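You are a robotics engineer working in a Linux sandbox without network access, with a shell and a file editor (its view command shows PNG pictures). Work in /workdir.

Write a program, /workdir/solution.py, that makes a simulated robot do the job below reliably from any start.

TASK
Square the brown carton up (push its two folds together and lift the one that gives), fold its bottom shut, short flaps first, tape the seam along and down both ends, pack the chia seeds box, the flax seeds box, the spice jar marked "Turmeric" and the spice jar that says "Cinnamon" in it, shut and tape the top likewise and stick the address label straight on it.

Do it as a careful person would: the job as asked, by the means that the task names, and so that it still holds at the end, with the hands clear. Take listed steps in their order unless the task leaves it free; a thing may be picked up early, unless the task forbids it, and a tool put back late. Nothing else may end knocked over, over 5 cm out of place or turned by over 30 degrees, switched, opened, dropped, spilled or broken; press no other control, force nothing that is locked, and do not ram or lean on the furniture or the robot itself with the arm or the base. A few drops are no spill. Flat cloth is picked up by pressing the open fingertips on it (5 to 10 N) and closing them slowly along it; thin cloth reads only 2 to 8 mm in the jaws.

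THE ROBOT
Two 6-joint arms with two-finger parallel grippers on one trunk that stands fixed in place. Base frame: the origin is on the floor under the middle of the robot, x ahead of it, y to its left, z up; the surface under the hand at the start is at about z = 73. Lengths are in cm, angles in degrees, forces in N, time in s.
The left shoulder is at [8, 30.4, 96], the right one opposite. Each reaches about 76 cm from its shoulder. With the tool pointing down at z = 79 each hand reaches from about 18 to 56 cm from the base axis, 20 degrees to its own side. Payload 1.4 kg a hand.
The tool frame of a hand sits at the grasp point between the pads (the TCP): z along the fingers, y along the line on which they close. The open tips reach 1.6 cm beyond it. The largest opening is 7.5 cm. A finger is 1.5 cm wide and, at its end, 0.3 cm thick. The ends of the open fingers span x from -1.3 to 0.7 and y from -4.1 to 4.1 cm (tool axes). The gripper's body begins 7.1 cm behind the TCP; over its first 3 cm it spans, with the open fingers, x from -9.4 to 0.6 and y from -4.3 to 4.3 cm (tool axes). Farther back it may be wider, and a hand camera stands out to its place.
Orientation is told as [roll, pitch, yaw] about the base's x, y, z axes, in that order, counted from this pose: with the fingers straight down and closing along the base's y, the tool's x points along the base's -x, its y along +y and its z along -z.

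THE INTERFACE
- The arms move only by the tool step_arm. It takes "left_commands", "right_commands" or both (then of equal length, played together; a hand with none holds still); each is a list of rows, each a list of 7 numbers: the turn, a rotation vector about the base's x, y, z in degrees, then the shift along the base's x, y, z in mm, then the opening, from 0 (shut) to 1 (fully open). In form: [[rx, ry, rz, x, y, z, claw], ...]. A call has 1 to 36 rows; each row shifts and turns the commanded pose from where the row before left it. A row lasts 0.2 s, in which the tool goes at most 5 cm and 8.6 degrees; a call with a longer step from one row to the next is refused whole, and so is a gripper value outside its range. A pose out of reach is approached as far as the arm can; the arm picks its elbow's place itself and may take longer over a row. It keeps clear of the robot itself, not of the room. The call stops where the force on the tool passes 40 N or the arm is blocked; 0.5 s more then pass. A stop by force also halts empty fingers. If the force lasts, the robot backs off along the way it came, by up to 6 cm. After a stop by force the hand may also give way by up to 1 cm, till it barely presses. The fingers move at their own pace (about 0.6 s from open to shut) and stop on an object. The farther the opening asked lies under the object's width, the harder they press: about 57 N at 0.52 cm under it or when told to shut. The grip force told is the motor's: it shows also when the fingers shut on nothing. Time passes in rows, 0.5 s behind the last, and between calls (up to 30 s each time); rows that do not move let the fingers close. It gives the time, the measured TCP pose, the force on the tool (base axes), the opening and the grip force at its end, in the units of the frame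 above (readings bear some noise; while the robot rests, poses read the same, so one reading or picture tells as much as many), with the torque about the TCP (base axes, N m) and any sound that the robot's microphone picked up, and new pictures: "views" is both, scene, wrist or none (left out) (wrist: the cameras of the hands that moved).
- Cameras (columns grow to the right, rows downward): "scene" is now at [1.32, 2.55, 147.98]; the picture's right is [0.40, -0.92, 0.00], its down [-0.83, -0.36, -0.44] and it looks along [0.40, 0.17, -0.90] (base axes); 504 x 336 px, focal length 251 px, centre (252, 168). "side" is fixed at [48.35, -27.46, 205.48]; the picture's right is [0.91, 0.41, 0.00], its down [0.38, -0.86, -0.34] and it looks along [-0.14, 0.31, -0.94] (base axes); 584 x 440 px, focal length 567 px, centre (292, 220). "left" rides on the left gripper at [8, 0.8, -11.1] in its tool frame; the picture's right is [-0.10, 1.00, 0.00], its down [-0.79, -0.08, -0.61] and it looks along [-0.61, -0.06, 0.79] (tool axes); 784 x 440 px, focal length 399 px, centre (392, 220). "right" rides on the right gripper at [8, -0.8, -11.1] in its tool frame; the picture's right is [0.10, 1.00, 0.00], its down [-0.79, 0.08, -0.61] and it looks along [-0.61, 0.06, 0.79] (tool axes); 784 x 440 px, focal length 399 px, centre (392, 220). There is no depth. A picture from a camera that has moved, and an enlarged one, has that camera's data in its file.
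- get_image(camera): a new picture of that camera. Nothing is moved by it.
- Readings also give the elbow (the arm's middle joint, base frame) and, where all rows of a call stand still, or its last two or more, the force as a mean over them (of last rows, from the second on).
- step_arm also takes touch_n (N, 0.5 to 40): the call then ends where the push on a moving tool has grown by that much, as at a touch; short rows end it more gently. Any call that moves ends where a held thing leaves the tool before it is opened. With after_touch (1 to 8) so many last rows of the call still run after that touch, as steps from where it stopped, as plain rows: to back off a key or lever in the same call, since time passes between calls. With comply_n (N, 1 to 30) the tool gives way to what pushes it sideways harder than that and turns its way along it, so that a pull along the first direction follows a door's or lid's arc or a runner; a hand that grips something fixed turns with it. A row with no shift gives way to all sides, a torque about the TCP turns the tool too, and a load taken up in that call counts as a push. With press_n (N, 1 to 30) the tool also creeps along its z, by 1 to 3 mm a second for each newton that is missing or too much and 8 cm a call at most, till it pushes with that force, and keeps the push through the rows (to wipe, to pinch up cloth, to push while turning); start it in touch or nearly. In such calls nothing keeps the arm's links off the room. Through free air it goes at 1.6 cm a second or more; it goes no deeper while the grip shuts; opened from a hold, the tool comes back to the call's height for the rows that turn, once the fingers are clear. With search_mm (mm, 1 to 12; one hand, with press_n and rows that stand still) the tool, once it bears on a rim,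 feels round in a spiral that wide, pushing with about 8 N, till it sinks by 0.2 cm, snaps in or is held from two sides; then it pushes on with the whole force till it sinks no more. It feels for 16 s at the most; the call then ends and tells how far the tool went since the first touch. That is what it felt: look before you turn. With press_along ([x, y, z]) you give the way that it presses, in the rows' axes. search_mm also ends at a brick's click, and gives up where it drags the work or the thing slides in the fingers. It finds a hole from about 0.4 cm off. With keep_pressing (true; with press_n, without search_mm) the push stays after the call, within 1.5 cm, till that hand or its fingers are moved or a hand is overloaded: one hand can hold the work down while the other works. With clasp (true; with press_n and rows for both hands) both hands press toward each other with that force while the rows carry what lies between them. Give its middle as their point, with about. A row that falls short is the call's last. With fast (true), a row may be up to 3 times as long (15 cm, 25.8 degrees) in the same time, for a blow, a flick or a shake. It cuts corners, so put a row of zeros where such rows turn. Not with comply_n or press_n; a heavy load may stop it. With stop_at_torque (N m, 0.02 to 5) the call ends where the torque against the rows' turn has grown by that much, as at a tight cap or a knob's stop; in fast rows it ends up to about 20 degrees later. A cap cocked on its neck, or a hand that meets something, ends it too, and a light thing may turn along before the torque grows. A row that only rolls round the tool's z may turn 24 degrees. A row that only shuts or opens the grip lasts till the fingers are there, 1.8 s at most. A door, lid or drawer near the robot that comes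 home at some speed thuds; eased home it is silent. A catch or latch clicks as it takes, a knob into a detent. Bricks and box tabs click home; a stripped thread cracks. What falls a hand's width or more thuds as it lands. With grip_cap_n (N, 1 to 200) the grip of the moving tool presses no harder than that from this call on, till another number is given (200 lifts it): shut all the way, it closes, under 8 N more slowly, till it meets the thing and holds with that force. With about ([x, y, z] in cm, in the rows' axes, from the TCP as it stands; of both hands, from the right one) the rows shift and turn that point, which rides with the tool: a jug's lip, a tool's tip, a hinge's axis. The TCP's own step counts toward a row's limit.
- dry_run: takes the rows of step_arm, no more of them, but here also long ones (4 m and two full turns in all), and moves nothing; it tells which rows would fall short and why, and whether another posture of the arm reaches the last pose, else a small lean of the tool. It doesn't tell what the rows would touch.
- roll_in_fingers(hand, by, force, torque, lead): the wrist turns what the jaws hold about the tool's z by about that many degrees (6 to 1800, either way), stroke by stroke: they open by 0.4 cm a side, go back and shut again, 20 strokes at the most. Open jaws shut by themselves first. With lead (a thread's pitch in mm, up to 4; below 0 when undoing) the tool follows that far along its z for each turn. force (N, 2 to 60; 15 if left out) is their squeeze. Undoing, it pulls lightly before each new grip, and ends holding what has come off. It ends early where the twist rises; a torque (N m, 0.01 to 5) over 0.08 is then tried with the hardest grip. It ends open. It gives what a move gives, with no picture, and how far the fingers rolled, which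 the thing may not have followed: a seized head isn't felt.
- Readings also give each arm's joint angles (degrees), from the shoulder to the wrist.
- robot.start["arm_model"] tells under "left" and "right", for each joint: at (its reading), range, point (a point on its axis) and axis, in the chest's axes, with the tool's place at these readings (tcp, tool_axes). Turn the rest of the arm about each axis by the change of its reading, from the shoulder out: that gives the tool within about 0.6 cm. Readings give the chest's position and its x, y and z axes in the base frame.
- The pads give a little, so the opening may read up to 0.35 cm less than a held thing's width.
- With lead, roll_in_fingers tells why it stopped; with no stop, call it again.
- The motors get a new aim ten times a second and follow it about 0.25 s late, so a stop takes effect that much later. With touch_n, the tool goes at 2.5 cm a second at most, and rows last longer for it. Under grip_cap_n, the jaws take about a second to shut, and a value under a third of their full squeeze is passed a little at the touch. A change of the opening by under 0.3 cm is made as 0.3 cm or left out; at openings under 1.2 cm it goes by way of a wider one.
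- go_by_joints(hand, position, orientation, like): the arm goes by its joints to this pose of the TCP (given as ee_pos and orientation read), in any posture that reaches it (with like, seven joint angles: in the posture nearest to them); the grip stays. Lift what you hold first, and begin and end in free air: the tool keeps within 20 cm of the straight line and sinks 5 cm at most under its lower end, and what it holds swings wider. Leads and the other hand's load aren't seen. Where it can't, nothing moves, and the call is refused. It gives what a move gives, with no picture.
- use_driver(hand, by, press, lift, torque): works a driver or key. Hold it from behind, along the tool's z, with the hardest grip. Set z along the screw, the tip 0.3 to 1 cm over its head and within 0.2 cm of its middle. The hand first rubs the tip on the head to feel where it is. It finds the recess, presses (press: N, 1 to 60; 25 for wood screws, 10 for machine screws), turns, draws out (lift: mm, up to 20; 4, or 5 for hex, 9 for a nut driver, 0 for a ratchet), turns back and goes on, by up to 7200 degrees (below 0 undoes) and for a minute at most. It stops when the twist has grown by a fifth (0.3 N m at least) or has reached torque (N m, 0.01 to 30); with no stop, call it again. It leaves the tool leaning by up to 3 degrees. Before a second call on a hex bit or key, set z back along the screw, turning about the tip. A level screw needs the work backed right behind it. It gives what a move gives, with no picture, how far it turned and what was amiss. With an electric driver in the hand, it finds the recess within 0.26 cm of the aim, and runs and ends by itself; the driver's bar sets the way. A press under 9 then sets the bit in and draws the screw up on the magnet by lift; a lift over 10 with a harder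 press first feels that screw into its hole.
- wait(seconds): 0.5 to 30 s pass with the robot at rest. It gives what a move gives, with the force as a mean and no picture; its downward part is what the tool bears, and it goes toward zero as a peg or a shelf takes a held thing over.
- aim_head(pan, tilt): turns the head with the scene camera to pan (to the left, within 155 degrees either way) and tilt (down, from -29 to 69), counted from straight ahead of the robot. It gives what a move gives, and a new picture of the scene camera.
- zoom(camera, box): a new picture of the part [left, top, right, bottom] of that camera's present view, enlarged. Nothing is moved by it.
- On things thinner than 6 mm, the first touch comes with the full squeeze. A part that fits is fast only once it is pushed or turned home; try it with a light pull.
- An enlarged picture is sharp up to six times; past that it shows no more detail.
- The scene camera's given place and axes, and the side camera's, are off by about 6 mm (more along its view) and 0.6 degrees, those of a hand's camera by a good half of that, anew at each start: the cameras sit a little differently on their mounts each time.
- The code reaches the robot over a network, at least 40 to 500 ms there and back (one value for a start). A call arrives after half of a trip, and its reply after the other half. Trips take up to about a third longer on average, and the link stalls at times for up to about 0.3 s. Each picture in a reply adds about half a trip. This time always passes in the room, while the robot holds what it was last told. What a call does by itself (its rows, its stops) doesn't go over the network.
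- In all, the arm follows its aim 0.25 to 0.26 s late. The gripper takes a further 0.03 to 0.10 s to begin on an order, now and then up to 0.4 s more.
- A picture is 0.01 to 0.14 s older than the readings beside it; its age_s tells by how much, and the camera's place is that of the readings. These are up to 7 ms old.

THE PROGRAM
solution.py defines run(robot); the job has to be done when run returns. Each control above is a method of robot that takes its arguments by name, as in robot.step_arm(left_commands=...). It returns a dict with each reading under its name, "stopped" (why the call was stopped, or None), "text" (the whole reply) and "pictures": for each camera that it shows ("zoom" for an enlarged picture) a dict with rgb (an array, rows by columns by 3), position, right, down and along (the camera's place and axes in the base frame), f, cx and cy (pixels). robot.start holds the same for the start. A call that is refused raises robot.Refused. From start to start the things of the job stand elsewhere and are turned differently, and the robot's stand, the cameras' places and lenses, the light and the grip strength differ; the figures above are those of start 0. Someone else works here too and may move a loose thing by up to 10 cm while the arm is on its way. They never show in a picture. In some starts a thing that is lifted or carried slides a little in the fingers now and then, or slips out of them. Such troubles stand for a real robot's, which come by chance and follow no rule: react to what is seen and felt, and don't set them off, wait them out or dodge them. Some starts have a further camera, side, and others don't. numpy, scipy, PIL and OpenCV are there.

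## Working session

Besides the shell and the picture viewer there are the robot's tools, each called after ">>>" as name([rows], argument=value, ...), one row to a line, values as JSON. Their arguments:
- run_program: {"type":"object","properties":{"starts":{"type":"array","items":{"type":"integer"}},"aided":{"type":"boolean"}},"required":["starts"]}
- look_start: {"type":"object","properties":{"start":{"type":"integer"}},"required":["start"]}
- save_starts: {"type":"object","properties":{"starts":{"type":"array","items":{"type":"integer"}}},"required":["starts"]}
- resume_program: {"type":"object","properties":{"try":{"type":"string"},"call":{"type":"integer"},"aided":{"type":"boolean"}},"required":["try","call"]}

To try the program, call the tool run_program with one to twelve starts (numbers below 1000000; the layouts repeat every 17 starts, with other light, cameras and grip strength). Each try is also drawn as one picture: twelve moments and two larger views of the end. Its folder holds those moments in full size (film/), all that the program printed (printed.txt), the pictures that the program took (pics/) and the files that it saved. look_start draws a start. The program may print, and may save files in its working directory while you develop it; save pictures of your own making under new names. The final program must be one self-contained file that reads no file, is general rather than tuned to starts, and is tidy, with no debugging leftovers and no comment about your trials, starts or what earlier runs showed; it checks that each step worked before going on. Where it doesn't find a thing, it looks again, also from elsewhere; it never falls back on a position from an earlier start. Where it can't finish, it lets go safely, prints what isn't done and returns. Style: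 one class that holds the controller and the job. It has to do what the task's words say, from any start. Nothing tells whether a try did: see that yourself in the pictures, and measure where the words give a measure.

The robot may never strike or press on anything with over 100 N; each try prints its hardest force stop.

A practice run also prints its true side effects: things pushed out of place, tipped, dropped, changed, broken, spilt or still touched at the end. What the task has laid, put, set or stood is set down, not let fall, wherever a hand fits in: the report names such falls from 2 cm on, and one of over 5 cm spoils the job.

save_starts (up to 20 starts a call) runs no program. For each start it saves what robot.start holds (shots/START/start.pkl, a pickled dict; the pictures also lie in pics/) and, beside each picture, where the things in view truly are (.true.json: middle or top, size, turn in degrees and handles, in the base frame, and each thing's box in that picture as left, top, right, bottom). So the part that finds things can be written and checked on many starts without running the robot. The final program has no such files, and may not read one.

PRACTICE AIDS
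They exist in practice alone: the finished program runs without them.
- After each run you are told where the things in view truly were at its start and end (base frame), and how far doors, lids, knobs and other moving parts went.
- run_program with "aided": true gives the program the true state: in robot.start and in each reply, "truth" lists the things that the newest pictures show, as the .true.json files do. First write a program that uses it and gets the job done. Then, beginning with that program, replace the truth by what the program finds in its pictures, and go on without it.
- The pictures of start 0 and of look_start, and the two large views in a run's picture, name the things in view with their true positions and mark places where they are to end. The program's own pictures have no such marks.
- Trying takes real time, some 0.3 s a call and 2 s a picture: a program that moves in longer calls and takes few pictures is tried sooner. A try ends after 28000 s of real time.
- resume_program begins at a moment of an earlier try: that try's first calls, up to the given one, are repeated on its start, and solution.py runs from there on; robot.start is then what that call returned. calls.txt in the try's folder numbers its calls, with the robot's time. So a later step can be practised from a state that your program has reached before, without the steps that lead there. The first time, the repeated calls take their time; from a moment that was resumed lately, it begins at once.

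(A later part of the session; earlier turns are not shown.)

>>> run_program(starts=[237,238,239,240,241,242,243,244,245,246,247,248])

```text
start 237: the program ran to its end; ended at 1585 s after 563 calls; force stops 0; side effects: none; picture: runs/142_start237/film.png
truly, at the start (base frame, cm): brown carton middle [45.8, -10.5, 73.2], turned -88.0 degrees; chia seeds box middle [38.1, 24.2, 77.2], turned -19.0 degrees; brown carton inside top [41.5, -10.6, 79.8], turned -88.0 degrees; flax seeds box middle [47.9, 20.0, 77.2], turned -28.0 degrees; spice jar middle [34.9, 16.4, 77.0], turned -13.0 degrees; spice jar middle [44.5, 12.2, 77.0], turned -31.0 degrees; address label middle [46.9, 31.4, 81.0], turned -23.0 degrees; lid middle [34.9, 16.4, 79.9], turned -13.0 degrees; lid middle [44.5, 12.2, 79.9], turned -31.0 degrees; brown carton left bottom flap middle [37.9, -8.2, 73.8], turned to 0.0 degrees (shut 90.0, open 0.0); brown carton front bottom flap middle [37.6, -10.7, 73.2], turned to 0.0 degrees (shut 90.0, open 0.0); parcel parts tray middle [44.5, 25.8, 73.4], turned -23.0 degrees; label feeder middle [48.4, 34.9, 77.2], turned -23.0 degrees; brown carton left wall middle [45.7, -7.9, 73.8], turned to 2.0 degrees (shut 90.0, open 0.0); brown carton back bottom flap middle [38.0, -23.7, 74.0], turned to 0.0 degrees (shut 90.0, open 0.0); brown carton back wall middle [46.2, -23.4, 74.0], turned to 178.0 degrees (shut 90.0, open 0.0)
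truly, at the end (base frame, cm): brown carton middle [52.2, -14.6, 78.0], turned -49.0 degrees; chia seeds box middle [51.4, -20.1, 77.4], turned 42.0 degrees; brown carton inside top [47.1, -19.0, 73.8], turned -49.0 degrees; flax seeds box middle [47.0, -15.1, 77.4], turned 39.0 degrees; spice jar middle [46.9, -24.1, 77.2], turned 58.0 degrees; spice jar middle [42.7, -18.6, 77.2], turned 27.0 degrees; address label middle [49.6, -16.5, 83.0], turned -140.0 degrees; parcel fittings tray middle [44.3, -46.9, 73.4], turned -98.0 degrees; red tape gun middle [44.7, -46.3, 76.4], turned -7.0 degrees; label feeder middle [48.4, 34.9, 77.2], turned -23.0 degrees; brown carton back wall middle [42.2, -23.5, 78.0], turned to 90.7 degrees (shut 90.0, open 0.0); brown carton back top flap middle [44.7, -21.3, 82.8], turned to 90.2 degrees (shut 90.0, open 0.0); lid middle [46.9, -24.1, 80.2], turned 58.0 degrees
truly, parts that move: brown carton left bottom flap turns from 90 (shut) to 0 (open) degrees: 0 at the start, 0 to 105.5 on the way, 89.6 at the end; brown carton front bottom flap turns from 90 (shut) to 0 (open) degrees: 0 at the start, -0.8 to 90.4 on the way, 90 at the end; brown carton left wall turns from 90 (shut) to 0 (open) degrees: 2 at the start, 2 to 91.7 on the way, 89.3 at the end; brown carton back bottom flap turns from 90 (shut) to 0 (open) degrees: 0 at the start, -13.5 to 90.4 on the way, 90 at the end; brown carton back wall turns from 90 (shut) to 0 (open) degrees: 178 at the start, 45 to 178 on the way, 90.7 at the end; brown carton left top flap turns from 90 (shut) to 0 (open) degrees: 0 at the start, 0 to 99.9 on the way, 89.9 at the end; brown carton front top flap turns from 90 (shut) to 0 (open) degrees: 0 at the start, -11.3 to 90.4 on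 the way, 90.2 at the end; brown carton right bottom flap turns from 90 (shut) to 0 (open) degrees: -0 at the start, -1.7 to 103.9 on the way, 89.6 at the end
The carton is packed, taped and labelled.

start 238: the program ran to its end; ended at 1555 s after 604 calls; force stops 0; side effects: none; picture: runs/142_start238/film.png
truly, at the start (base frame, cm): brown carton middle [33.4, -1.2, 73.2], turned -84.0 degrees; chia seeds box middle [35.5, 38.8, 77.2], turned -134.0 degrees; brown carton inside top [29.2, -1.6, 79.8], turned -84.0 degrees; flax seeds box middle [27.5, 31.7, 77.2], turned -143.0 degrees; spice jar middle [29.7, 45.1, 77.0], turned -128.0 degrees; spice jar middle [21.9, 38.1, 77.0], turned -146.0 degrees; address label middle [38.4, 27.8, 81.0], turned -138.0 degrees; brown carton left bottom flap middle [25.4, 0.6, 73.8], turned to 0.0 degrees (shut 90.0, open 0.0); lid middle [29.7, 45.1, 79.9], turned -128.0 degrees; brown carton left wall middle [33.1, 1.3, 73.8], turned to 2.0 degrees (shut 90.0, open 0.0); brown carton front bottom flap middle [25.3, -2.0, 73.2], turned to 0.0 degrees (shut 90.0, open 0.0); lid middle [21.9, 38.1, 79.9], turned -146.0 degrees; brown carton left top flap middle [40.8, 2.1, 73.8], turned to 0.0 degrees (shut 90.0, open 0.0); brown carton front top flap middle [41.5, -0.4, 73.2], turned to 0.0 degrees (shut 90.0, open 0.0); brown carton back bottom flap middle [26.5, -14.9, 74.0], turned to 0.0 degrees (shut 90.0, open 0.0); brown carton back wall middle [34.6, -14.1, 74.0], turned to 178.0 degrees (shut 90.0, open 0.0)
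truly, at the end (base frame, cm): brown carton middle [52.5, -12.9, 78.0], turned -49.0 degrees; chia seeds box middle [51.4, -18.4, 77.4], turned -140.0 degrees; brown carton inside top [47.5, -17.3, 73.8], turned -49.0 degrees; flax seeds box middle [47.1, -13.2, 77.4], turned -139.0 degrees; spice jar middle [47.3, -22.4, 77.2], turned -117.0 degrees; spice jar middle [43.0, -17.0, 77.2], turned -102.0 degrees; address label middle [49.8, -15.2, 83.0], turned -139.0 degrees; red tape gun middle [32.6, -42.4, 76.4], turned 1.0 degrees; parcel fittings tray middle [33.0, -42.7, 73.4], turned -89.0 degrees; parcel parts tray middle [34.3, 32.4, 73.4], turned -138.0 degrees; label feeder middle [40.9, 25.0, 77.2], turned -138.0 degrees
truly, parts that move: brown carton left bottom flap turns from 90 (shut) to 0 (open) degrees: 0 at the start, -0.8 to 107.5 on the way, 89.6 at the end; brown carton left wall turns from 90 (shut) to 0 (open) degrees: 2 at the start, 2 to 91.6 on the way, 89.7 at the end; brown carton front bottom flap turns from 90 (shut) to 0 (open) degrees: 0 at the start, -1.5 to 90.4 on the way, 90 at the end; brown carton left top flap turns from 90 (shut) to 0 (open) degrees: 0 at the start, 0 to 99.9 on the way, 89.9 at the end; brown carton front top flap turns from 90 (shut) to 0 (open) degrees: 0 at the start, -10.1 to 90.4 on the way, 90.2 at the end; brown carton back bottom flap turns from 90 (shut) to 0 (open) degrees: 0 at the start, -13.5 to 90.4 on the way, 90 at the end; brown carton back wall turns from 90 (shut) to 0 (open) degrees: 178 at the start, 45 to 178 on the way, 90.3 at the end; brown carton back top flap turns from 90 (shut) to 0 (open) degrees: 0 at the start, -0.2 to 90.4 on the way, 90.2 at the end
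The carton is packed, taped and labelled.

start 239: the program ran to its end; ended at 1610 s after 586 calls; force stops 0; side effects: none; picture: runs/142_start239/film.png
truly, at the start (base frame, cm): brown carton middle [40.9, -8.2, 73.2], turned -102.0 degrees; chia seeds box middle [47.4, 16.6, 77.2], turned 97.0 degrees; brown carton inside top [36.8, -7.4, 79.8], turned -102.0 degrees; flax seeds box middle [46.8, 27.3, 77.2], turned 88.0 degrees; spice jar middle [55.9, 17.3, 77.0], turned 103.0 degrees; spice jar middle [55.3, 27.8, 77.0], turned 85.0 degrees; address label middle [37.0, 21.3, 81.0], turned 93.0 degrees; brown carton left bottom flap middle [33.8, -4.2, 73.8], turned to 0.0 degrees (shut 90.0, open 0.0); brown carton front bottom flap middle [32.9, -6.6, 73.2], turned to 0.0 degrees (shut 90.0, open 0.0); brown carton left wall middle [41.4, -5.8, 73.8], turned to 2.0 degrees (shut 90.0, open 0.0); brown carton back bottom flap middle [30.3, -19.3, 74.0], turned to 0.0 degrees (shut 90.0, open 0.0); brown carton back wall middle [38.3, -21.0, 74.0], turned to 178.0 degrees (shut 90.0, open 0.0); brown carton left top flap middle [49.0, -7.3, 73.8], turned to 0.0 degrees (shut 90.0, open 0.0); brown carton front top flap middle [48.9, -9.9, 73.2], turned to 0.0 degrees (shut 90.0, open 0.0); brown carton back top flap middle [46.3, -22.6, 74.0], turned to 0.0 degrees (shut 90.0, open 0.0); label feeder middle [33.2, 21.0, 77.2], turned 93.0 degrees
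truly, at the end (base frame, cm): brown carton middle [52.2, -14.5, 78.0], turned -48.0 degrees; chia seeds box middle [51.7, -20.1, 77.4], turned -139.0 degrees; flax seeds box middle [47.0, -15.3, 77.4], turned -139.0 degrees; spice jar middle [46.9, -24.1, 77.2], turned -88.0 degrees; spice jar middle [42.7, -19.1, 77.2], turned -140.0 degrees; address label middle [49.8, -17.3, 83.0], turned 42.0 degrees; red tape gun middle [44.3, -49.0, 76.4], turned 10.0 degrees; parcel fittings tray middle [44.3, -49.3, 73.4], turned -79.0 degrees; label feeder middle [33.2, 21.0, 77.2], turned 93.0 degrees; brown carton back wall middle [42.3, -23.5, 78.0], turned to 90.5 degrees (shut 90.0, open 0.0); brown carton back top flap middle [44.7, -21.3, 82.8], turned to 90.2 degrees (shut 90.0, open 0.0); lid middle [46.9, -24.1, 80.2], turned -88.0 degrees
truly, parts that move: brown carton left bottom flap turns from 90 (shut) to 0 (open) degrees: 0 at the start, -0.2 to 111.2 on the way, 89.6 at the end; brown carton front bottom flap turns from 90 (shut) to 0 (open) degrees: 0 at the start, -1.5 to 90.4 on the way, 90 at the end; brown carton left wall turns from 90 (shut) to 0 (open) degrees: 2 at the start, 2 to 91.7 on the way, 89.5 at the end; brown carton back bottom flap turns from 90 (shut) to 0 (open) degrees: 0 at the start, -13.2 to 90.4 on the way, 90 at the end; brown carton back wall turns from 90 (shut) to 0 (open) degrees: 178 at the start, 45 to 178 on the way, 90.5 at the end; brown carton left top flap turns from 90 (shut) to 0 (open) degrees: 0 at the start, 0 to 100.2 on the way, 89.9 at the end; brown carton front top flap turns from 90 (shut) to 0 (open) degrees: 0 at the start, -1.4 to 90.4 on the way, 90.2 at the end; brown carton back top flap turns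 from 90 (shut) to 0 (open) degrees: 0 at the start, 0 to 90.4 on the way, 90.2 at the end
The carton is packed, taped and labelled.

start 240: the program ran to its end; ended at 1703 s after 607 calls; force stops 0; side effects: none; picture: runs/142_start240/film.png
truly, at the start (base frame, cm): brown carton middle [40.4, -9.9, 73.2], turned -94.0 degrees; chia seeds box middle [32.5, 17.2, 77.2], turned 21.0 degrees; brown carton inside top [36.2, -9.7, 79.8], turned -94.0 degrees; flax seeds box middle [42.7, 20.4, 77.2], turned 12.0 degrees; spice jar middle [35.2, 9.1, 77.0], turned 27.0 degrees; spice jar middle [45.2, 12.2, 77.0], turned 9.0 degrees; address label middle [34.5, 28.4, 81.0], turned 17.0 degrees; lid middle [35.2, 9.1, 79.9], turned 27.0 degrees; lid middle [45.2, 12.2, 79.9], turned 9.0 degrees; label feeder middle [33.3, 32.0, 77.2], turned 17.0 degrees; brown carton left bottom flap middle [32.8, -6.9, 73.8], turned to 0.0 degrees (shut 90.0, open 0.0); brown carton front bottom flap middle [32.2, -9.4, 73.2], turned to 0.0 degrees (shut 90.0, open 0.0); parcel parts tray middle [36.3, 22.6, 73.4], turned 17.0 degrees; brown carton left wall middle [40.5, -7.4, 73.8], turned to 2.0 degrees (shut 90.0, open 0.0); brown carton back bottom flap middle [31.4, -22.4, 74.0], turned to 0.0 degrees (shut 90.0, open 0.0); brown carton back wall middle [39.5, -22.9, 74.0], turned to 178.0 degrees (shut 90.0, open 0.0)
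truly, at the end (base frame, cm): brown carton middle [51.9, -14.1, 78.0], turned -49.0 degrees; chia seeds box middle [50.8, -19.4, 77.4], turned -139.0 degrees; brown carton inside top [46.9, -18.5, 73.8], turned -49.0 degrees; flax seeds box middle [46.5, -14.6, 77.4], turned 41.0 degrees; spice jar middle [46.5, -23.2, 77.2], turned 78.0 degrees; spice jar middle [43.5, -19.1, 77.1], turned 77.0 degrees; address label middle [48.7, -16.0, 83.0], turned -137.0 degrees; red tape gun middle [38.3, -45.4, 76.4], turned -3.0 degrees; parcel fittings tray middle [37.9, -45.6, 73.4], turned -93.0 degrees; label feeder middle [33.3, 32.0, 77.2], turned 17.0 degrees; brown carton back wall middle [41.9, -23.0, 78.0], turned to 90.5 degrees (shut 90.0, open 0.0); brown carton back top flap middle [44.4, -20.8, 82.8], turned to 90.2 degrees (shut 90.0, open 0.0); lid middle [46.5, -23.2, 80.2], turned 78.0 degrees
truly, parts that move: brown carton left bottom flap turns from 90 (shut) to 0 (open) degrees: 0 at the start, 0 to 104.3 on the way, 89.6 at the end; brown carton front bottom flap turns from 90 (shut) to 0 (open) degrees: 0 at the start, -0.1 to 90.4 on the way, 90 at the end; brown carton left wall turns from 90 (shut) to 0 (open) degrees: 2 at the start, 2 to 91.8 on the way, 89.5 at the end; brown carton back bottom flap turns from 90 (shut) to 0 (open) degrees: 0 at the start, -13.2 to 90.4 on the way, 90 at the end; brown carton back wall turns from 90 (shut) to 0 (open) degrees: 178 at the start, 45 to 178 on the way, 90.5 at the end; brown carton left top flap turns from 90 (shut) to 0 (open) degrees: 0 at the start, 0 to 96.5 on the way, 89.9 at the end; brown carton front top flap turns from 90 (shut) to 0 (open) degrees: 0 at the start, -12.3 to 90.4 on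 the way, 90.2 at the end; brown carton back top flap turns from 90 (shut) to 0 (open) degrees: 0 at the start, 0 to 90.4 on the way, 90.2 at the end
The carton is packed, taped and labelled.

start 241: the program ran to its end; ended at 1745 s after 622 calls; force stops 0; side effects: none; picture: runs/142_start241/film.png
truly, at the start (base frame, cm): brown carton middle [47.2, -14.4, 73.2], turned -86.0 degrees; chia seeds box middle [43.1, 16.8, 77.2], turned -76.0 degrees; brown carton inside top [43.0, -14.6, 79.8], turned -86.0 degrees; flax seeds box middle [45.0, 6.3, 77.2], turned -85.0 degrees; spice jar middle [34.7, 15.1, 77.0], turned -70.0 degrees; spice jar middle [36.6, 4.7, 77.0], turned -88.0 degrees; address label middle [53.9, 13.5, 81.0], turned -80.0 degrees; lid middle [36.6, 4.7, 79.9], turned -88.0 degrees; brown carton left bottom flap middle [39.3, -12.3, 73.8], turned to 0.0 degrees (shut 90.0, open 0.0); brown carton front bottom flap middle [39.1, -14.9, 73.2], turned to 0.0 degrees (shut 90.0, open 0.0); brown carton left wall middle [47.1, -11.9, 73.8], turned to 2.0 degrees (shut 90.0, open 0.0); brown carton back bottom flap middle [39.9, -27.8, 74.0], turned to 0.0 degrees (shut 90.0, open 0.0); lid middle [34.7, 15.1, 79.9], turned -70.0 degrees; brown carton back wall middle [48.0, -27.3, 74.0], turned to 178.0 degrees (shut 90.0, open 0.0); brown carton left top flap middle [54.8, -11.4, 73.8], turned to 0.0 degrees (shut 90.0, open 0.0); brown carton front top flap middle [55.3, -13.9, 73.2], turned to 0.0 degrees (shut 90.0, open 0.0)
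truly, at the end (base frame, cm): brown carton middle [52.4, -14.7, 78.0], turned -48.0 degrees; chia seeds box middle [51.2, -20.3, 77.4], turned 41.0 degrees; brown carton inside top [47.4, -19.1, 73.8], turned -48.0 degrees; flax seeds box middle [47.1, -15.4, 77.4], turned 42.0 degrees; spice jar middle [46.8, -24.0, 77.2], turned -32.0 degrees; spice jar middle [42.9, -19.0, 77.2], turned -91.0 degrees; address label middle [49.2, -16.9, 83.0], turned -137.0 degrees; red tape gun middle [48.5, -49.7, 76.4], turned 0.0 degrees; parcel fittings tray middle [48.9, -50.4, 73.4], turned -89.0 degrees; brown carton back wall middle [42.5, -23.7, 78.0], turned to 90.6 degrees (shut 90.0, open 0.0)
truly, parts that move: brown carton left bottom flap turns from 90 (shut) to 0 (open) degrees: 0 at the start, 0 to 99.8 on the way, 89.6 at the end; brown carton front bottom flap turns from 90 (shut) to 0 (open) degrees: 0 at the start, -4.4 to 90.4 on the way, 90 at the end; brown carton left wall turns from 90 (shut) to 0 (open) degrees: 2 at the start, 2 to 130.9 on the way, 89.4 at the end; brown carton back bottom flap turns from 90 (shut) to 0 (open) degrees: 0 at the start, -13.7 to 90.4 on the way, 90 at the end; brown carton back wall turns from 90 (shut) to 0 (open) degrees: 178 at the start, 49.1 to 178 on the way, 90.6 at the end; brown carton left top flap turns from 90 (shut) to 0 (open) degrees: 0 at the start, 0 to 95.2 on the way, 89.9 at the end; brown carton front top flap turns from 90 (shut) to 0 (open) degrees: 0 at the start, -10 to 90.4 on the way, 90.2 at the end; brown carton right bottom flap turns from 90 (shut) to 0 (open) degrees: -0 at the start, -0 to 110.6 on the way, 89.8 at the end
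   TROUBLE an arm was stopped: stopped in row 6 (right hand): the held thing left the tool
The carton is packed, taped and labelled.

start 242: the program ran to its end; ended at 1781 s after 595 calls; force stops 0; side effects: none; picture: runs/142_start242/film.png
truly, at the start (base frame, cm): brown carton middle [51.7, -6.3, 73.2], turned -82.0 degrees; chia seeds box middle [52.4, 25.7, 77.2], turned -93.0 degrees; brown carton inside top [47.5, -6.9, 79.8], turned -82.0 degrees; flax seeds box middle [51.0, 15.1, 77.2], turned -102.0 degrees; spice jar middle [44.0, 26.6, 77.0], turned -87.0 degrees; spice jar middle [42.6, 16.2, 77.0], turned -105.0 degrees; address label middle [61.7, 19.2, 81.0], turned -97.0 degrees; brown carton left bottom flap middle [43.7, -4.9, 73.8], turned to 0.0 degrees (shut 90.0, open 0.0); brown carton front bottom flap middle [43.7, -7.5, 73.2], turned to 0.0 degrees (shut 90.0, open 0.0); lid middle [42.6, 16.2, 79.9], turned -105.0 degrees; brown carton left wall middle [51.4, -3.8, 73.8], turned to 2.0 degrees (shut 90.0, open 0.0); brown carton back bottom flap middle [45.5, -20.3, 74.0], turned to 0.0 degrees (shut 90.0, open 0.0); lid middle [44.0, 26.6, 79.9], turned -87.0 degrees; brown carton right bottom flap middle [46.2, -22.7, 73.4], turned to -0.0 degrees (shut 90.0, open 0.0); brown carton back wall middle [53.5, -19.2, 74.0], turned to 178.0 degrees (shut 90.0, open 0.0); brown carton left top flap middle [59.0, -2.7, 73.8], turned to 0.0 degrees (shut 90.0, open 0.0)
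truly, at the end (base frame, cm): brown carton middle [51.5, -14.7, 78.0], turned -49.0 degrees; chia seeds box middle [50.5, -19.9, 77.4], turned 40.0 degrees; brown carton inside top [46.5, -19.1, 73.8], turned -49.0 degrees; flax seeds box middle [45.9, -15.1, 77.4], turned 41.0 degrees; spice jar middle [46.0, -23.8, 77.2], turned -90.0 degrees; spice jar middle [41.9, -18.9, 77.2], turned -48.0 degrees; address label middle [48.5, -17.1, 83.0], turned -138.0 degrees; brown carton back wall middle [41.5, -23.6, 78.0], turned to 90.3 degrees (shut 90.0, open 0.0)
truly, parts that move: brown carton left bottom flap turns from 90 (shut) to 0 (open) degrees: 0 at the start, 0 to 107.5 on the way, 89.6 at the end; brown carton front bottom flap turns from 90 (shut) to 0 (open) degrees: 0 at the start, -1.4 to 90.4 on the way, 90 at the end; brown carton left wall turns from 90 (shut) to 0 (open) degrees: 2 at the start, 2 to 91.7 on the way, 89.7 at the end; brown carton back bottom flap turns from 90 (shut) to 0 (open) degrees: 0 at the start, -12 to 90.4 on the way, 90 at the end; brown carton right bottom flap turns from 90 (shut) to 0 (open) degrees: -0 at the start, -1 to 108.3 on the way, 89.8 at the end; brown carton back wall turns from 90 (shut) to 0 (open) degrees: 178 at the start, 45 to 178 on the way, 90.3 at the end; brown carton left top flap turns from 90 (shut) to 0 (open) degrees: 0 at the start, -0.3 to 100.1 on the way, 89.9 at the end; brown carton front top flap turns from 90 (shut) to 0 (open) degrees: 0 at the start, -9.4 to 90.4 on the way, 90.2 at the end
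   TROUBLE an arm was stopped: stopped in row 1 (right hand): the held thing left the tool
The carton is packed, taped and labelled.

start 243: the program ran to its end; ended at 1666 s after 594 calls; force stops 0; side effects: none; picture: runs/142_start243/film.png
truly, at the start (base frame, cm): brown carton middle [34.4, -13.4, 73.2], turned -92.0 degrees; chia seeds box middle [36.9, 15.4, 77.2], turned -87.0 degrees; brown carton inside top [30.2, -13.3, 79.8], turned -92.0 degrees; flax seeds box middle [36.7, 4.7, 77.2], turned -96.0 degrees; spice jar middle [28.4, 15.4, 77.0], turned -81.0 degrees; spice jar middle [28.2, 4.9, 77.0], turned -99.0 degrees; address label middle [46.9, 10.0, 81.0], turned -91.0 degrees; lid middle [28.4, 15.4, 79.9], turned -81.0 degrees; lid middle [28.2, 4.9, 79.9], turned -99.0 degrees; parcel parts tray middle [40.8, 10.1, 73.4], turned -91.0 degrees; brown carton left bottom flap middle [26.7, -10.7, 73.8], turned to 0.0 degrees (shut 90.0, open 0.0); brown carton front bottom flap middle [26.3, -13.2, 73.2], turned to 0.0 degrees (shut 90.0, open 0.0); label feeder middle [50.7, 10.0, 77.2], turned -91.0 degrees; brown carton left wall middle [34.5, -10.9, 73.8], turned to 2.0 degrees (shut 90.0, open 0.0); brown carton back bottom flap middle [25.9, -26.2, 74.0], turned to 0.0 degrees (shut 90.0, open 0.0); brown carton left top flap middle [42.2, -11.1, 73.8], turned to 0.0 degrees (shut 90.0, open 0.0)
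truly, at the end (base frame, cm): brown carton middle [51.3, -14.6, 78.0], turned -49.0 degrees; chia seeds box middle [50.1, -19.6, 77.4], turned -140.0 degrees; brown carton inside top [46.2, -19.0, 73.8], turned -49.0 degrees; flax seeds box middle [45.9, -15.0, 77.4], turned 41.0 degrees; spice jar middle [46.0, -23.8, 77.2], turned 0.0 degrees; spice jar middle [41.6, -18.7, 77.2], turned -118.0 degrees; address label middle [48.0, -16.9, 83.0], turned -137.0 degrees; red tape gun middle [39.4, -48.3, 76.4], turned -3.0 degrees; parcel fittings tray middle [39.4, -48.6, 73.4], turned -93.0 degrees; brown carton back wall middle [41.2, -23.4, 78.0], turned to 90.1 degrees (shut 90.0, open 0.0); brown carton back top flap middle [43.7, -21.2, 82.8], turned to 90.2 degrees (shut 90.0, open 0.0)
truly, parts that move: brown carton left bottom flap turns from 90 (shut) to 0 (open) degrees: 0 at the start, 0 to 107.9 on the way, 89.6 at the end; brown carton front bottom flap turns from 90 (shut) to 0 (open) degrees: 0 at the start, -0.3 to 90.4 on the way, 90 at the end; brown carton left wall turns from 90 (shut) to 0 (open) degrees: 2 at the start, 2 to 135 on the way, 89.9 at the end; brown carton back bottom flap turns from 90 (shut) to 0 (open) degrees: 0 at the start, -13.8 to 90.4 on the way, 90 at the end; brown carton left top flap turns from 90 (shut) to 0 (open) degrees: 0 at the start, -1.3 to 99.9 on the way, 89.9 at the end; brown carton back wall turns from 90 (shut) to 0 (open) degrees: 178 at the start, 45 to 178 on the way, 90.1 at the end; brown carton front top flap turns from 90 (shut) to 0 (open) degrees: 0 at the start, -10.6 to 90.4 on the way, 90.2 at the end; brown carton back top flap turns from 90 (shut) to 0 (open) degrees: 0 at the start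, 0 to 90.4 on the way, 90.2 at the end
The carton is packed, taped and labelled.

start 244: the program ran to its end; ended at 1554 s after 567 calls; force stops 0; side effects: none; picture: runs/142_start244/film.png
truly, at the start (base frame, cm): brown carton middle [44.8, -28.2, 73.2], turned 29.0 degrees; chia seeds box middle [45.8, 25.4, 77.2], turned -154.0 degrees; brown carton inside top [46.8, -31.9, 79.8], turned 29.0 degrees; flax seeds box middle [35.9, 21.4, 77.2], turned -163.0 degrees; spice jar middle [42.4, 33.2, 77.0], turned -148.0 degrees; spice jar middle [32.7, 29.2, 77.0], turned -166.0 degrees; address label middle [44.8, 14.1, 81.0], turned -158.0 degrees; lid middle [32.7, 29.2, 79.9], turned -166.0 degrees; lid middle [42.4, 33.2, 79.9], turned -148.0 degrees; brown carton left top flap middle [38.9, -22.6, 73.8], turned to 0.0 degrees (shut 90.0, open 0.0); brown carton front top flap middle [40.9, -21.0, 73.2], turned to 0.0 degrees (shut 90.0, open 0.0); label feeder middle [46.3, 10.6, 77.2], turned -158.0 degrees; brown carton back top flap middle [52.3, -14.8, 74.0], turned to 0.0 degrees (shut 90.0, open 0.0); brown carton left wall middle [42.6, -29.4, 73.8], turned to 2.0 degrees (shut 90.0, open 0.0); brown carton right top flap middle [54.7, -14.0, 73.4], turned to -0.0 degrees (shut 90.0, open 0.0); parcel parts tray middle [42.5, 19.8, 73.4], turned -158.0 degrees
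truly, at the end (base frame, cm): brown carton middle [52.1, -14.1, 78.0], turned -49.0 degrees; chia seeds box middle [50.9, -19.8, 77.4], turned -138.0 degrees; brown carton inside top [47.1, -18.5, 73.8], turned -49.0 degrees; flax seeds box middle [46.7, -14.7, 77.4], turned -139.0 degrees; spice jar middle [47.0, -23.4, 77.2], turned -103.0 degrees; spice jar middle [42.2, -18.2, 77.2], turned -136.0 degrees; address label middle [49.0, -16.3, 83.0], turned -138.0 degrees; red tape gun middle [44.5, -57.4, 76.4], turned -8.0 degrees; parcel fittings tray middle [44.4, -57.5, 73.4], turned -98.0 degrees; brown carton back wall middle [42.1, -23.0, 78.0], turned to 90.5 degrees (shut 90.0, open 0.0)
truly, parts that move: brown carton left top flap turns from 90 (shut) to 0 (open) degrees: 0 at the start, 0 to 99.9 on the way, 89.9 at the end; brown carton front top flap turns from 90 (shut) to 0 (open) degrees: 0 at the start, -10.6 to 90.4 on the way, 90.2 at the end; brown carton back top flap turns from 90 (shut) to 0 (open) degrees: 0 at the start, 0 to 90.4 on the way, 90.2 at the end; brown carton left wall turns from 90 (shut) to 0 (open) degrees: 2 at the start, 2 to 135 on the way, 89.5 at the end; brown carton right top flap turns from 90 (shut) to 0 (open) degrees: -0 at the start, -0 to 100.1 on the way, 89.9 at the end; brown carton left bottom flap turns from 90 (shut) to 0 (open) degrees: 0 at the start, -0.4 to 106.9 on the way, 89.6 at the end; brown carton front bottom flap turns from 90 (shut) to 0 (open) degrees: 0 at the start, -1 to 90.4 on the way, 90 at the end; brown carton back wall turns from 90 (shut) to 0 (open) degrees: 178 at the start, 45 to 178 on the way, 90.5 at the end
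The carton is packed, taped and labelled.

start 245: the program ran to its end; ended at 1712 s after 572 calls; force stops 0; side effects: none; picture: runs/142_start245/film.png
truly, at the start (base frame, cm): brown carton middle [34.3, -18.7, 73.2], turned -83.0 degrees; chia seeds box middle [34.0, 18.4, 77.2], turned -86.0 degrees; brown carton inside top [30.1, -19.2, 79.8], turned -83.0 degrees; flax seeds box middle [34.1, 7.7, 77.2], turned -95.0 degrees; spice jar middle [25.5, 18.2, 77.0], turned -80.0 degrees; spice jar middle [25.6, 7.7, 77.0], turned -98.0 degrees; address label middle [44.1, 13.3, 81.0], turned -90.0 degrees; brown carton left wall middle [34.0, -16.2, 73.8], turned to 2.0 degrees (shut 90.0, open 0.0); brown carton left bottom flap middle [26.3, -17.2, 73.8], turned to 0.0 degrees (shut 90.0, open 0.0); brown carton front bottom flap middle [26.2, -19.7, 73.2], turned to 0.0 degrees (shut 90.0, open 0.0); brown carton left top flap middle [41.7, -15.3, 73.8], turned to 0.0 degrees (shut 90.0, open 0.0); brown carton front top flap middle [42.4, -17.7, 73.2], turned to 0.0 degrees (shut 90.0, open 0.0); lid middle [25.6, 7.7, 79.9], turned -98.0 degrees; brown carton back wall middle [35.9, -31.6, 74.0], turned to 178.0 degrees (shut 90.0, open 0.0); brown carton back bottom flap middle [27.8, -32.6, 74.0], turned to 0.0 degrees (shut 90.0, open 0.0); brown carton back top flap middle [44.0, -30.6, 74.0], turned to 0.0 degrees (shut 90.0, open 0.0)
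truly, at the end (base frame, cm): brown carton middle [52.3, -14.7, 78.0], turned -48.0 degrees; chia seeds box middle [51.2, -20.0, 77.4], turned 41.0 degrees; flax seeds box middle [46.7, -15.2, 77.4], turned 41.0 degrees; spice jar middle [46.7, -24.3, 77.2], turned 37.0 degrees; spice jar middle [42.3, -18.7, 77.2], turned -132.0 degrees; address label middle [45.7, -22.2, 83.0], turned -137.0 degrees; red tape gun middle [38.1, -55.6, 76.4], turned -1.0 degrees; parcel fittings tray middle [38.6, -56.3, 73.4], turned -90.0 degrees; brown carton back wall middle [42.3, -23.6, 78.0], turned to 90.4 degrees (shut 90.0, open 0.0); lid middle [46.7, -24.3, 80.2], turned 37.0 degrees; brown carton back top flap middle [44.8, -21.4, 82.8], turned to 90.3 degrees (shut 90.0, open 0.0)
truly, parts that move: brown carton left wall turns from 90 (shut) to 0 (open) degrees: 2 at the start, 2 to 135 on the way, 89.6 at the end; brown carton left bottom flap turns from 90 (shut) to 0 (open) degrees: 0 at the start, -0.2 to 110.3 on the way, 89.6 at the end; brown carton front bottom flap turns from 90 (shut) to 0 (open) degrees: 0 at the start, 0 to 90.4 on the way, 90 at the end; brown carton left top flap turns from 90 (shut) to 0 (open) degrees: 0 at the start, 0 to 99.9 on the way, 89.9 at the end; brown carton front top flap turns from 90 (shut) to 0 (open) degrees: 0 at the start, -10.6 to 90.4 on the way, 90.2 at the end; brown carton back wall turns from 90 (shut) to 0 (open) degrees: 178 at the start, 45 to 178 on the way, 90.4 at the end; brown carton back bottom flap turns from 90 (shut) to 0 (open) degrees: 0 at the start, -14.5 to 90.4 on the way, 90 at the end; brown carton back top flap turns from 90 (shut) to 0 (open) degrees: 0 at the start, 0 to 90.4 on the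 way, 90.3 at the end
The carton is packed, taped and labelled.

start 246: the program ran to its end; ended at 1482 s after 556 calls; force stops 0; side effects: none; picture: runs/142_start246/film.png
truly, at the start (base frame, cm): brown carton middle [35.7, -22.0, 73.2], turned -91.0 degrees; chia seeds box middle [35.7, 9.2, 77.2], turned -81.0 degrees; brown carton inside top [31.5, -22.0, 79.8], turned -91.0 degrees; flax seeds box middle [36.6, -1.5, 77.2], turned -90.0 degrees; spice jar middle [27.2, 8.2, 77.0], turned -75.0 degrees; spice jar middle [28.2, -2.2, 77.0], turned -93.0 degrees; address label middle [46.2, 4.9, 81.0], turned -85.0 degrees; lid middle [27.2, 8.2, 79.9], turned -75.0 degrees; lid middle [28.2, -2.2, 79.9], turned -93.0 degrees; brown carton left wall middle [35.7, -19.5, 73.8], turned to 2.0 degrees (shut 90.0, open 0.0); brown carton left bottom flap middle [28.0, -19.4, 73.8], turned to 0.0 degrees (shut 90.0, open 0.0); brown carton front bottom flap middle [27.5, -21.9, 73.2], turned to 0.0 degrees (shut 90.0, open 0.0); brown carton left top flap middle [43.4, -19.6, 73.8], turned to 0.0 degrees (shut 90.0, open 0.0); brown carton front top flap middle [43.8, -22.1, 73.2], turned to 0.0 degrees (shut 90.0, open 0.0); brown carton back wall middle [35.5, -35.0, 74.0], turned to 178.0 degrees (shut 90.0, open 0.0); brown carton back bottom flap middle [27.4, -34.9, 74.0], turned to 0.0 degrees (shut 90.0, open 0.0)
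truly, at the end (base frame, cm): brown carton middle [52.6, -17.4, 78.0], turned -52.0 degrees; flax seeds box middle [47.2, -17.5, 77.4], turned 38.0 degrees; spice jar middle [46.9, -26.3, 77.2], turned -97.0 degrees; spice jar middle [42.5, -20.7, 77.2], turned -115.0 degrees; address label middle [49.4, -19.1, 83.0], turned -138.0 degrees; red tape gun middle [38.0, -64.6, 76.4], turned 6.0 degrees; parcel fittings tray middle [38.0, -64.1, 73.4], turned -90.0 degrees; brown carton back wall middle [42.1, -25.7, 78.0], turned to 90.3 degrees (shut 90.0, open 0.0); brown carton back top flap middle [44.7, -23.7, 82.8], turned to 90.2 degrees (shut 90.0, open 0.0); lid middle [46.9, -26.3, 80.2], turned -97.0 degrees
truly, parts that move: brown carton left wall turns from 90 (shut) to 0 (open) degrees: 2 at the start, 2 to 135 on the way, 89.7 at the end; brown carton left bottom flap turns from 90 (shut) to 0 (open) degrees: 0 at the start, -0.1 to 110.7 on the way, 89.6 at the end; brown carton front bottom flap turns from 90 (shut) to 0 (open) degrees: 0 at the start, 0 to 90.4 on the way, 90 at the end; brown carton left top flap turns from 90 (shut) to 0 (open) degrees: 0 at the start, 0 to 99.8 on the way, 89.9 at the end; brown carton front top flap turns from 90 (shut) to 0 (open) degrees: 0 at the start, -9.9 to 90.4 on the way, 90.2 at the end; brown carton back wall turns from 90 (shut) to 0 (open) degrees: 178 at the start, 45 to 178 on the way, 90.3 at the end; brown carton back bottom flap turns from 90 (shut) to 0 (open) degrees: 0 at the start, -13.8 to 90.4 on the way, 90 at the end; brown carton back top flap turns from 90 (shut) to 0 (open) degrees: 0 at the start, 0 to 90.4 on the way, 90.2 at the end
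The carton is packed, taped and labelled.

start 247: the program ran to its end; ended at 1630 s after 605 calls; force stops 0; side effects: none; picture: runs/142_start247/film.png
truly, at the start (base frame, cm): brown carton middle [42.8, -20.7, 73.2], turned -42.0 degrees; chia seeds box middle [34.0, 11.9, 77.2], turned 4.0 degrees; brown carton inside top [40.0, -23.9, 79.8], turned -42.0 degrees; flax seeds box middle [44.7, 11.9, 77.2], turned -5.0 degrees; spice jar middle [34.3, 3.4, 77.0], turned 10.0 degrees; spice jar middle [44.8, 3.4, 77.0], turned -8.0 degrees; address label middle [39.2, 22.0, 81.0], turned 0.0 degrees; lid middle [34.3, 3.4, 79.9], turned 10.0 degrees; lid middle [44.8, 3.4, 79.9], turned -8.0 degrees; parcel parts tray middle [39.2, 15.9, 73.4], turned 0.0 degrees; label feeder middle [39.2, 25.8, 77.2], turned 0.0 degrees; brown carton left wall middle [41.0, -19.0, 73.8], turned to 2.0 degrees (shut 90.0, open 0.0); brown carton left bottom flap middle [35.7, -24.8, 73.8], turned to 0.0 degrees (shut 90.0, open 0.0); brown carton left top flap middle [46.2, -13.3, 73.8], turned to 0.0 degrees (shut 90.0, open 0.0); brown carton front bottom flap middle [37.3, -26.7, 73.2], turned to 0.0 degrees (shut 90.0, open 0.0); brown carton front top flap middle [48.3, -14.7, 73.2], turned to 0.0 degrees (shut 90.0, open 0.0)
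truly, at the end (base frame, cm): brown carton middle [50.9, -15.7, 78.0], turned -49.0 degrees; chia seeds box middle [50.0, -21.1, 77.4], turned 40.0 degrees; brown carton inside top [45.9, -20.1, 73.8], turned -49.0 degrees; flax seeds box middle [45.4, -16.4, 77.4], turned 41.0 degrees; spice jar middle [45.3, -24.8, 77.2], turned 6.0 degrees; spice jar middle [41.4, -19.7, 77.2], turned 63.0 degrees; address label middle [47.9, -17.4, 83.0], turned -138.0 degrees; red tape gun middle [42.8, -55.6, 76.4], turned 1.0 degrees; parcel fittings tray middle [43.2, -56.3, 73.4], turned -88.0 degrees; label feeder middle [39.2, 25.8, 77.2], turned 0.0 degrees; brown carton back wall middle [40.8, -24.5, 78.0], turned to 90.3 degrees (shut 90.0, open 0.0); brown carton back top flap middle [43.3, -22.3, 82.8], turned to 90.2 degrees (shut 90.0, open 0.0); lid middle [45.2, -24.8, 80.2], turned 6.0 degrees
truly, parts that move: brown carton left wall turns from 90 (shut) to 0 (open) degrees: 2 at the start, 2 to 135 on the way, 89.7 at the end; brown carton left bottom flap turns from 90 (shut) to 0 (open) degrees: 0 at the start, -0.1 to 110.9 on the way, 89.6 at the end; brown carton left top flap turns from 90 (shut) to 0 (open) degrees: 0 at the start, 0 to 99.2 on the way, 89.9 at the end; brown carton front bottom flap turns from 90 (shut) to 0 (open) degrees: 0 at the start, 0 to 90.4 on the way, 90 at the end; brown carton front top flap turns from 90 (shut) to 0 (open) degrees: 0 at the start, -11.5 to 90.4 on the way, 90.2 at the end; brown carton back wall turns from 90 (shut) to 0 (open) degrees: 178 at the start, 45 to 178 on the way, 90.3 at the end; brown carton back bottom flap turns from 90 (shut) to 0 (open) degrees: 0 at the start, -9.4 to 90.4 on the way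, 90 at the end; brown carton back top flap turns from 90 (shut) to 0 (open) degrees: 0 at the start, -0.3 to 90.4 on the way, 90.2 at the end
The carton is packed, taped and labelled.

start 248: the program ran to its end; ended at 1552 s after 590 calls; force stops 0; side effects: none; picture: runs/142_start248/film.png
truly, at the start (base frame, cm): brown carton middle [40.4, -20.5, 73.2], turned -105.0 degrees; chia seeds box middle [41.2, 14.2, 77.2], turned -85.0 degrees; brown carton inside top [36.4, -19.4, 79.8], turned -105.0 degrees; flax seeds box middle [41.4, 3.5, 77.2], turned -94.0 degrees; spice jar middle [32.7, 13.8, 77.0], turned -79.0 degrees; spice jar middle [32.9, 3.3, 77.0], turned -97.0 degrees; address label middle [51.4, 9.2, 81.0], turned -89.0 degrees; brown carton left bottom flap middle [33.6, -16.0, 73.8], turned to 0.0 degrees (shut 90.0, open 0.0); brown carton left wall middle [41.1, -18.1, 73.8], turned to 2.0 degrees (shut 90.0, open 0.0); brown carton front bottom flap middle [32.6, -18.3, 73.2], turned to 0.0 degrees (shut 90.0, open 0.0); brown carton left top flap middle [48.6, -20.2, 73.8], turned to 0.0 degrees (shut 90.0, open 0.0); lid middle [32.9, 3.3, 79.9], turned -97.0 degrees; brown carton back bottom flap middle [29.1, -30.9, 74.0], turned to 0.0 degrees (shut 90.0, open 0.0); brown carton front top flap middle [48.3, -22.7, 73.2], turned to 0.0 degrees (shut 90.0, open 0.0); brown carton back wall middle [37.0, -33.0, 74.0], turned to 178.0 degrees (shut 90.0, open 0.0); brown carton back top flap middle [44.8, -35.2, 74.0], turned to 0.0 degrees (shut 90.0, open 0.0)
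truly, at the end (base frame, cm): brown carton middle [52.0, -15.1, 78.0], turned -50.0 degrees; chia seeds box middle [50.5, -20.1, 77.4], turned -140.0 degrees; flax seeds box middle [46.7, -15.5, 77.4], turned 39.0 degrees; spice jar middle [46.2, -24.1, 77.2], turned 21.0 degrees; spice jar middle [42.2, -19.0, 77.2], turned -103.0 degrees; address label middle [49.1, -17.2, 83.0], turned -140.0 degrees; red tape gun middle [44.0, -58.3, 76.4], turned 2.0 degrees; parcel fittings tray middle [44.2, -58.4, 73.4], turned -88.0 degrees; brown carton back wall middle [41.8, -23.8, 78.0], turned to 90.5 degrees (shut 90.0, open 0.0); brown carton back top flap middle [44.4, -21.6, 82.8], turned to 90.2 degrees (shut 90.0, open 0.0); lid middle [46.2, -24.1, 80.2], turned 21.0 degrees
truly, parts that move: brown carton left bottom flap turns from 90 (shut) to 0 (open) degrees: 0 at the start, 0 to 109 on the way, 89.6 at the end; brown carton left wall turns from 90 (shut) to 0 (open) degrees: 2 at the start, 2 to 135 on the way, 89.5 at the end; brown carton front bottom flap turns from 90 (shut) to 0 (open) degrees: 0 at the start, -1.5 to 90.4 on the way, 90 at the end; brown carton left top flap turns from 90 (shut) to 0 (open) degrees: 0 at the start, 0 to 99.9 on the way, 89.9 at the end; brown carton back bottom flap turns from 90 (shut) to 0 (open) degrees: 0 at the start, -13.2 to 90.4 on the way, 90 at the end; brown carton front top flap turns from 90 (shut) to 0 (open) degrees: 0 at the start, -11.1 to 90.4 on the way, 90.2 at the end; brown carton back wall turns from 90 (shut) to 0 (open) degrees: 178 at the start, 45 to 178 on the way, 90.5 at the end; brown carton back top flap turns from 90 (shut) to 0 (open) degrees: 0 at the start, 0 to 90.4 on the way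, 90.2 at the end
   TROUBLE an arm was stopped: stopped in row 9 (right hand): the held thing left the tool
The carton is packed, taped and labelled.
```

```bash
cd /workdir && cat /tmp/v.py; sed -i 's/runs\/[0-9]*_start/runs\/142_start/' /tmp/v.py; ./py /tmp/v.py; for s in 241 242 248; do echo == $s; grep -n -B3 -A2 TROUBLE runs/142_start$s/log.txt | cut -c1-150; done; grep -h "tape \[" runs/142_start*/log.txt | tr -d '\n' | sed 's/  */ /g;s/tape//g' | cut -c1-1500
```

```text
from S import *
import glob,sys
ims=[]
for f in sorted(glob.glob('/workdir/runs/136_start*/end.pkl')):
        s=f.split('start')[1].split('/')[0]
        p=fetch(f); im=p['rgb']; h,w=im.shape[:2]
        im=cv2.resize(im,(400,int(400*h/w))).copy(); cv2.putText(im,str(s),(5,20),0,.7,(255,255,0),2); ims.append(im)
h=min(i.shape[0] for i in ims); ims=[i[:h] for i in ims]
while len(ims)%4: ims.append(0*ims[0])
cv2.imwrite('/workdir/view/a.png',np.vstack([np.hstack(ims[i:i+4]) for i in range(0,len(ims),4)])[...,::-1])
== 241
96-[375] STOP ["right joints allow a turn about the tool's z of: [120.0, -110.0]", 'stopped in row 6 (right hand): the held thing left the tool; the c
97-   right now [56.7, 46.5, 0.0, 68.9, 37.9, 90.0, -5.2] F [1.5, 3.0, 0.4]
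98-[376] in ['pack', 'carry_goods', 'move', 'follow', 'send', 'send']
99:   TROUBLE an arm was stopped: stopped in row 6 (right hand): the held thing left the tool; the commanded pose is now the measured one
100-   found label 0.48 [ 53.74  14.02 190.4 ] (9.0, 5.8, 7.5)
101-   found cinnamon jar 0.37 [36.26  5.23  0.13] (4.1, 4.1, 7.4)
== 242
150-[566] STOP ["right joints allow a turn about the tool's z of: [190.0, -50.0]", 'stopped in row 1 (right hand): the held thing left the tool; the c
151-   right now [-31.3, 44.4, 0.0, 73.2, 49.9, 62.8, -67.0] F [-0.6, 0.5, 0.6]
152-[567] in ['return_gun', 'lay_gun', 'travel', 'move', 'follow', 'send', 'send']
153:   TROUBLE an arm was stopped: stopped in row 1 (right hand): the held thing left the tool; the commanded pose is now the measured one
154-  SEARCH q=1.19 at [ 47.2 -18.7  78.2] yaw -48.4 skew 90 up [90. 90. 90. 90.] [580]  
155-   confirm tape gun 0.71 301
== 248
52-[244] STOP ["right joints allow a turn about the tool's z of: [10.0, -230.0]", 'stopped in row 9 (right hand): the held thing left the tool; the co
53-   right now [-55.2, 40.5, 0.0, 84.3, 47.2, 69.5, 105.3] F [-0.4, 0.3, -0.8]
54-[245] in ['tape_shut', 'fetch_gun', 'take_gun', 'move', 'follow', 'send', 'send']
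55:   TROUBLE an arm was stopped: stopped in row 9 (right hand): the held thing left the tool; the commanded pose is now the measured one
56-   found label 0.54 [ 51.52   9.4  181.3 ] (9.0, 5.8, 7.5)
57-   found chia seeds box 0.49 [41.38 14.43 97.57] (5.6, 3.6, 7.4)
  [0.77 0.76]  [0.79 0.79]  [0.72 0.72]  [0.77 0.76]  [0.78 0.78]  [0.78 0.78]  [0.76 0.74]  [0.77 0.76]  [0.71 0.7 ]  [0.75 0.73]  [0.81 0.81]  [0.71 0.68]  [0.75 0.75]  [0.84 0.84]  [0.74 0.73]  [0.86 0.85]  [0.87 0.86]  [0.71 0.69]  [0.85 0.84]  [0.68 0.65]  [0.71 0.69]  [0.84 0.81]  [0.86 0.85]  [0.75 0.74]  [0.76 0.75]  [0.66 0.66]  [0.75 0.74]  [0.84 0.84]  [0.81 0.79]  [0.79 0.76]  [0.79 0.78]  [0.78 0.76]  [0.79 0.74]  [0.76 0.75]  [0.76 0.76]  [0.64 0.64]  [0.77 0.76]  [0.85 0.84]  [0.79 0.78]  [0.79 0.78]  [0.75 0.74]  [0.68 0.67]  [0.8 0.79]  [0.81 0.8 ]  [0.85 0.81]  [0.75 0.73]  [0.83 0.82]  [0.74 0.71]  [0.83 0.82]  [0.79 0.76]  [0.77 0.76]  [0.61 0.6 ]  [0.72 0.64]  [0.77 0.75]  [0.76 0.72]  [0.67 0.65]  [0.79 0.78]  [0.77 0.74]  [0.63 0.62]  [0.78 0.78]  [0.86 0.84]  [0.84 0.81]  [0.75 0.74]  [0.56 0.56]  [0.71 0.7 ]  [0.75 0.74]  [0.77 0.76]  [0.75 0.75]
```

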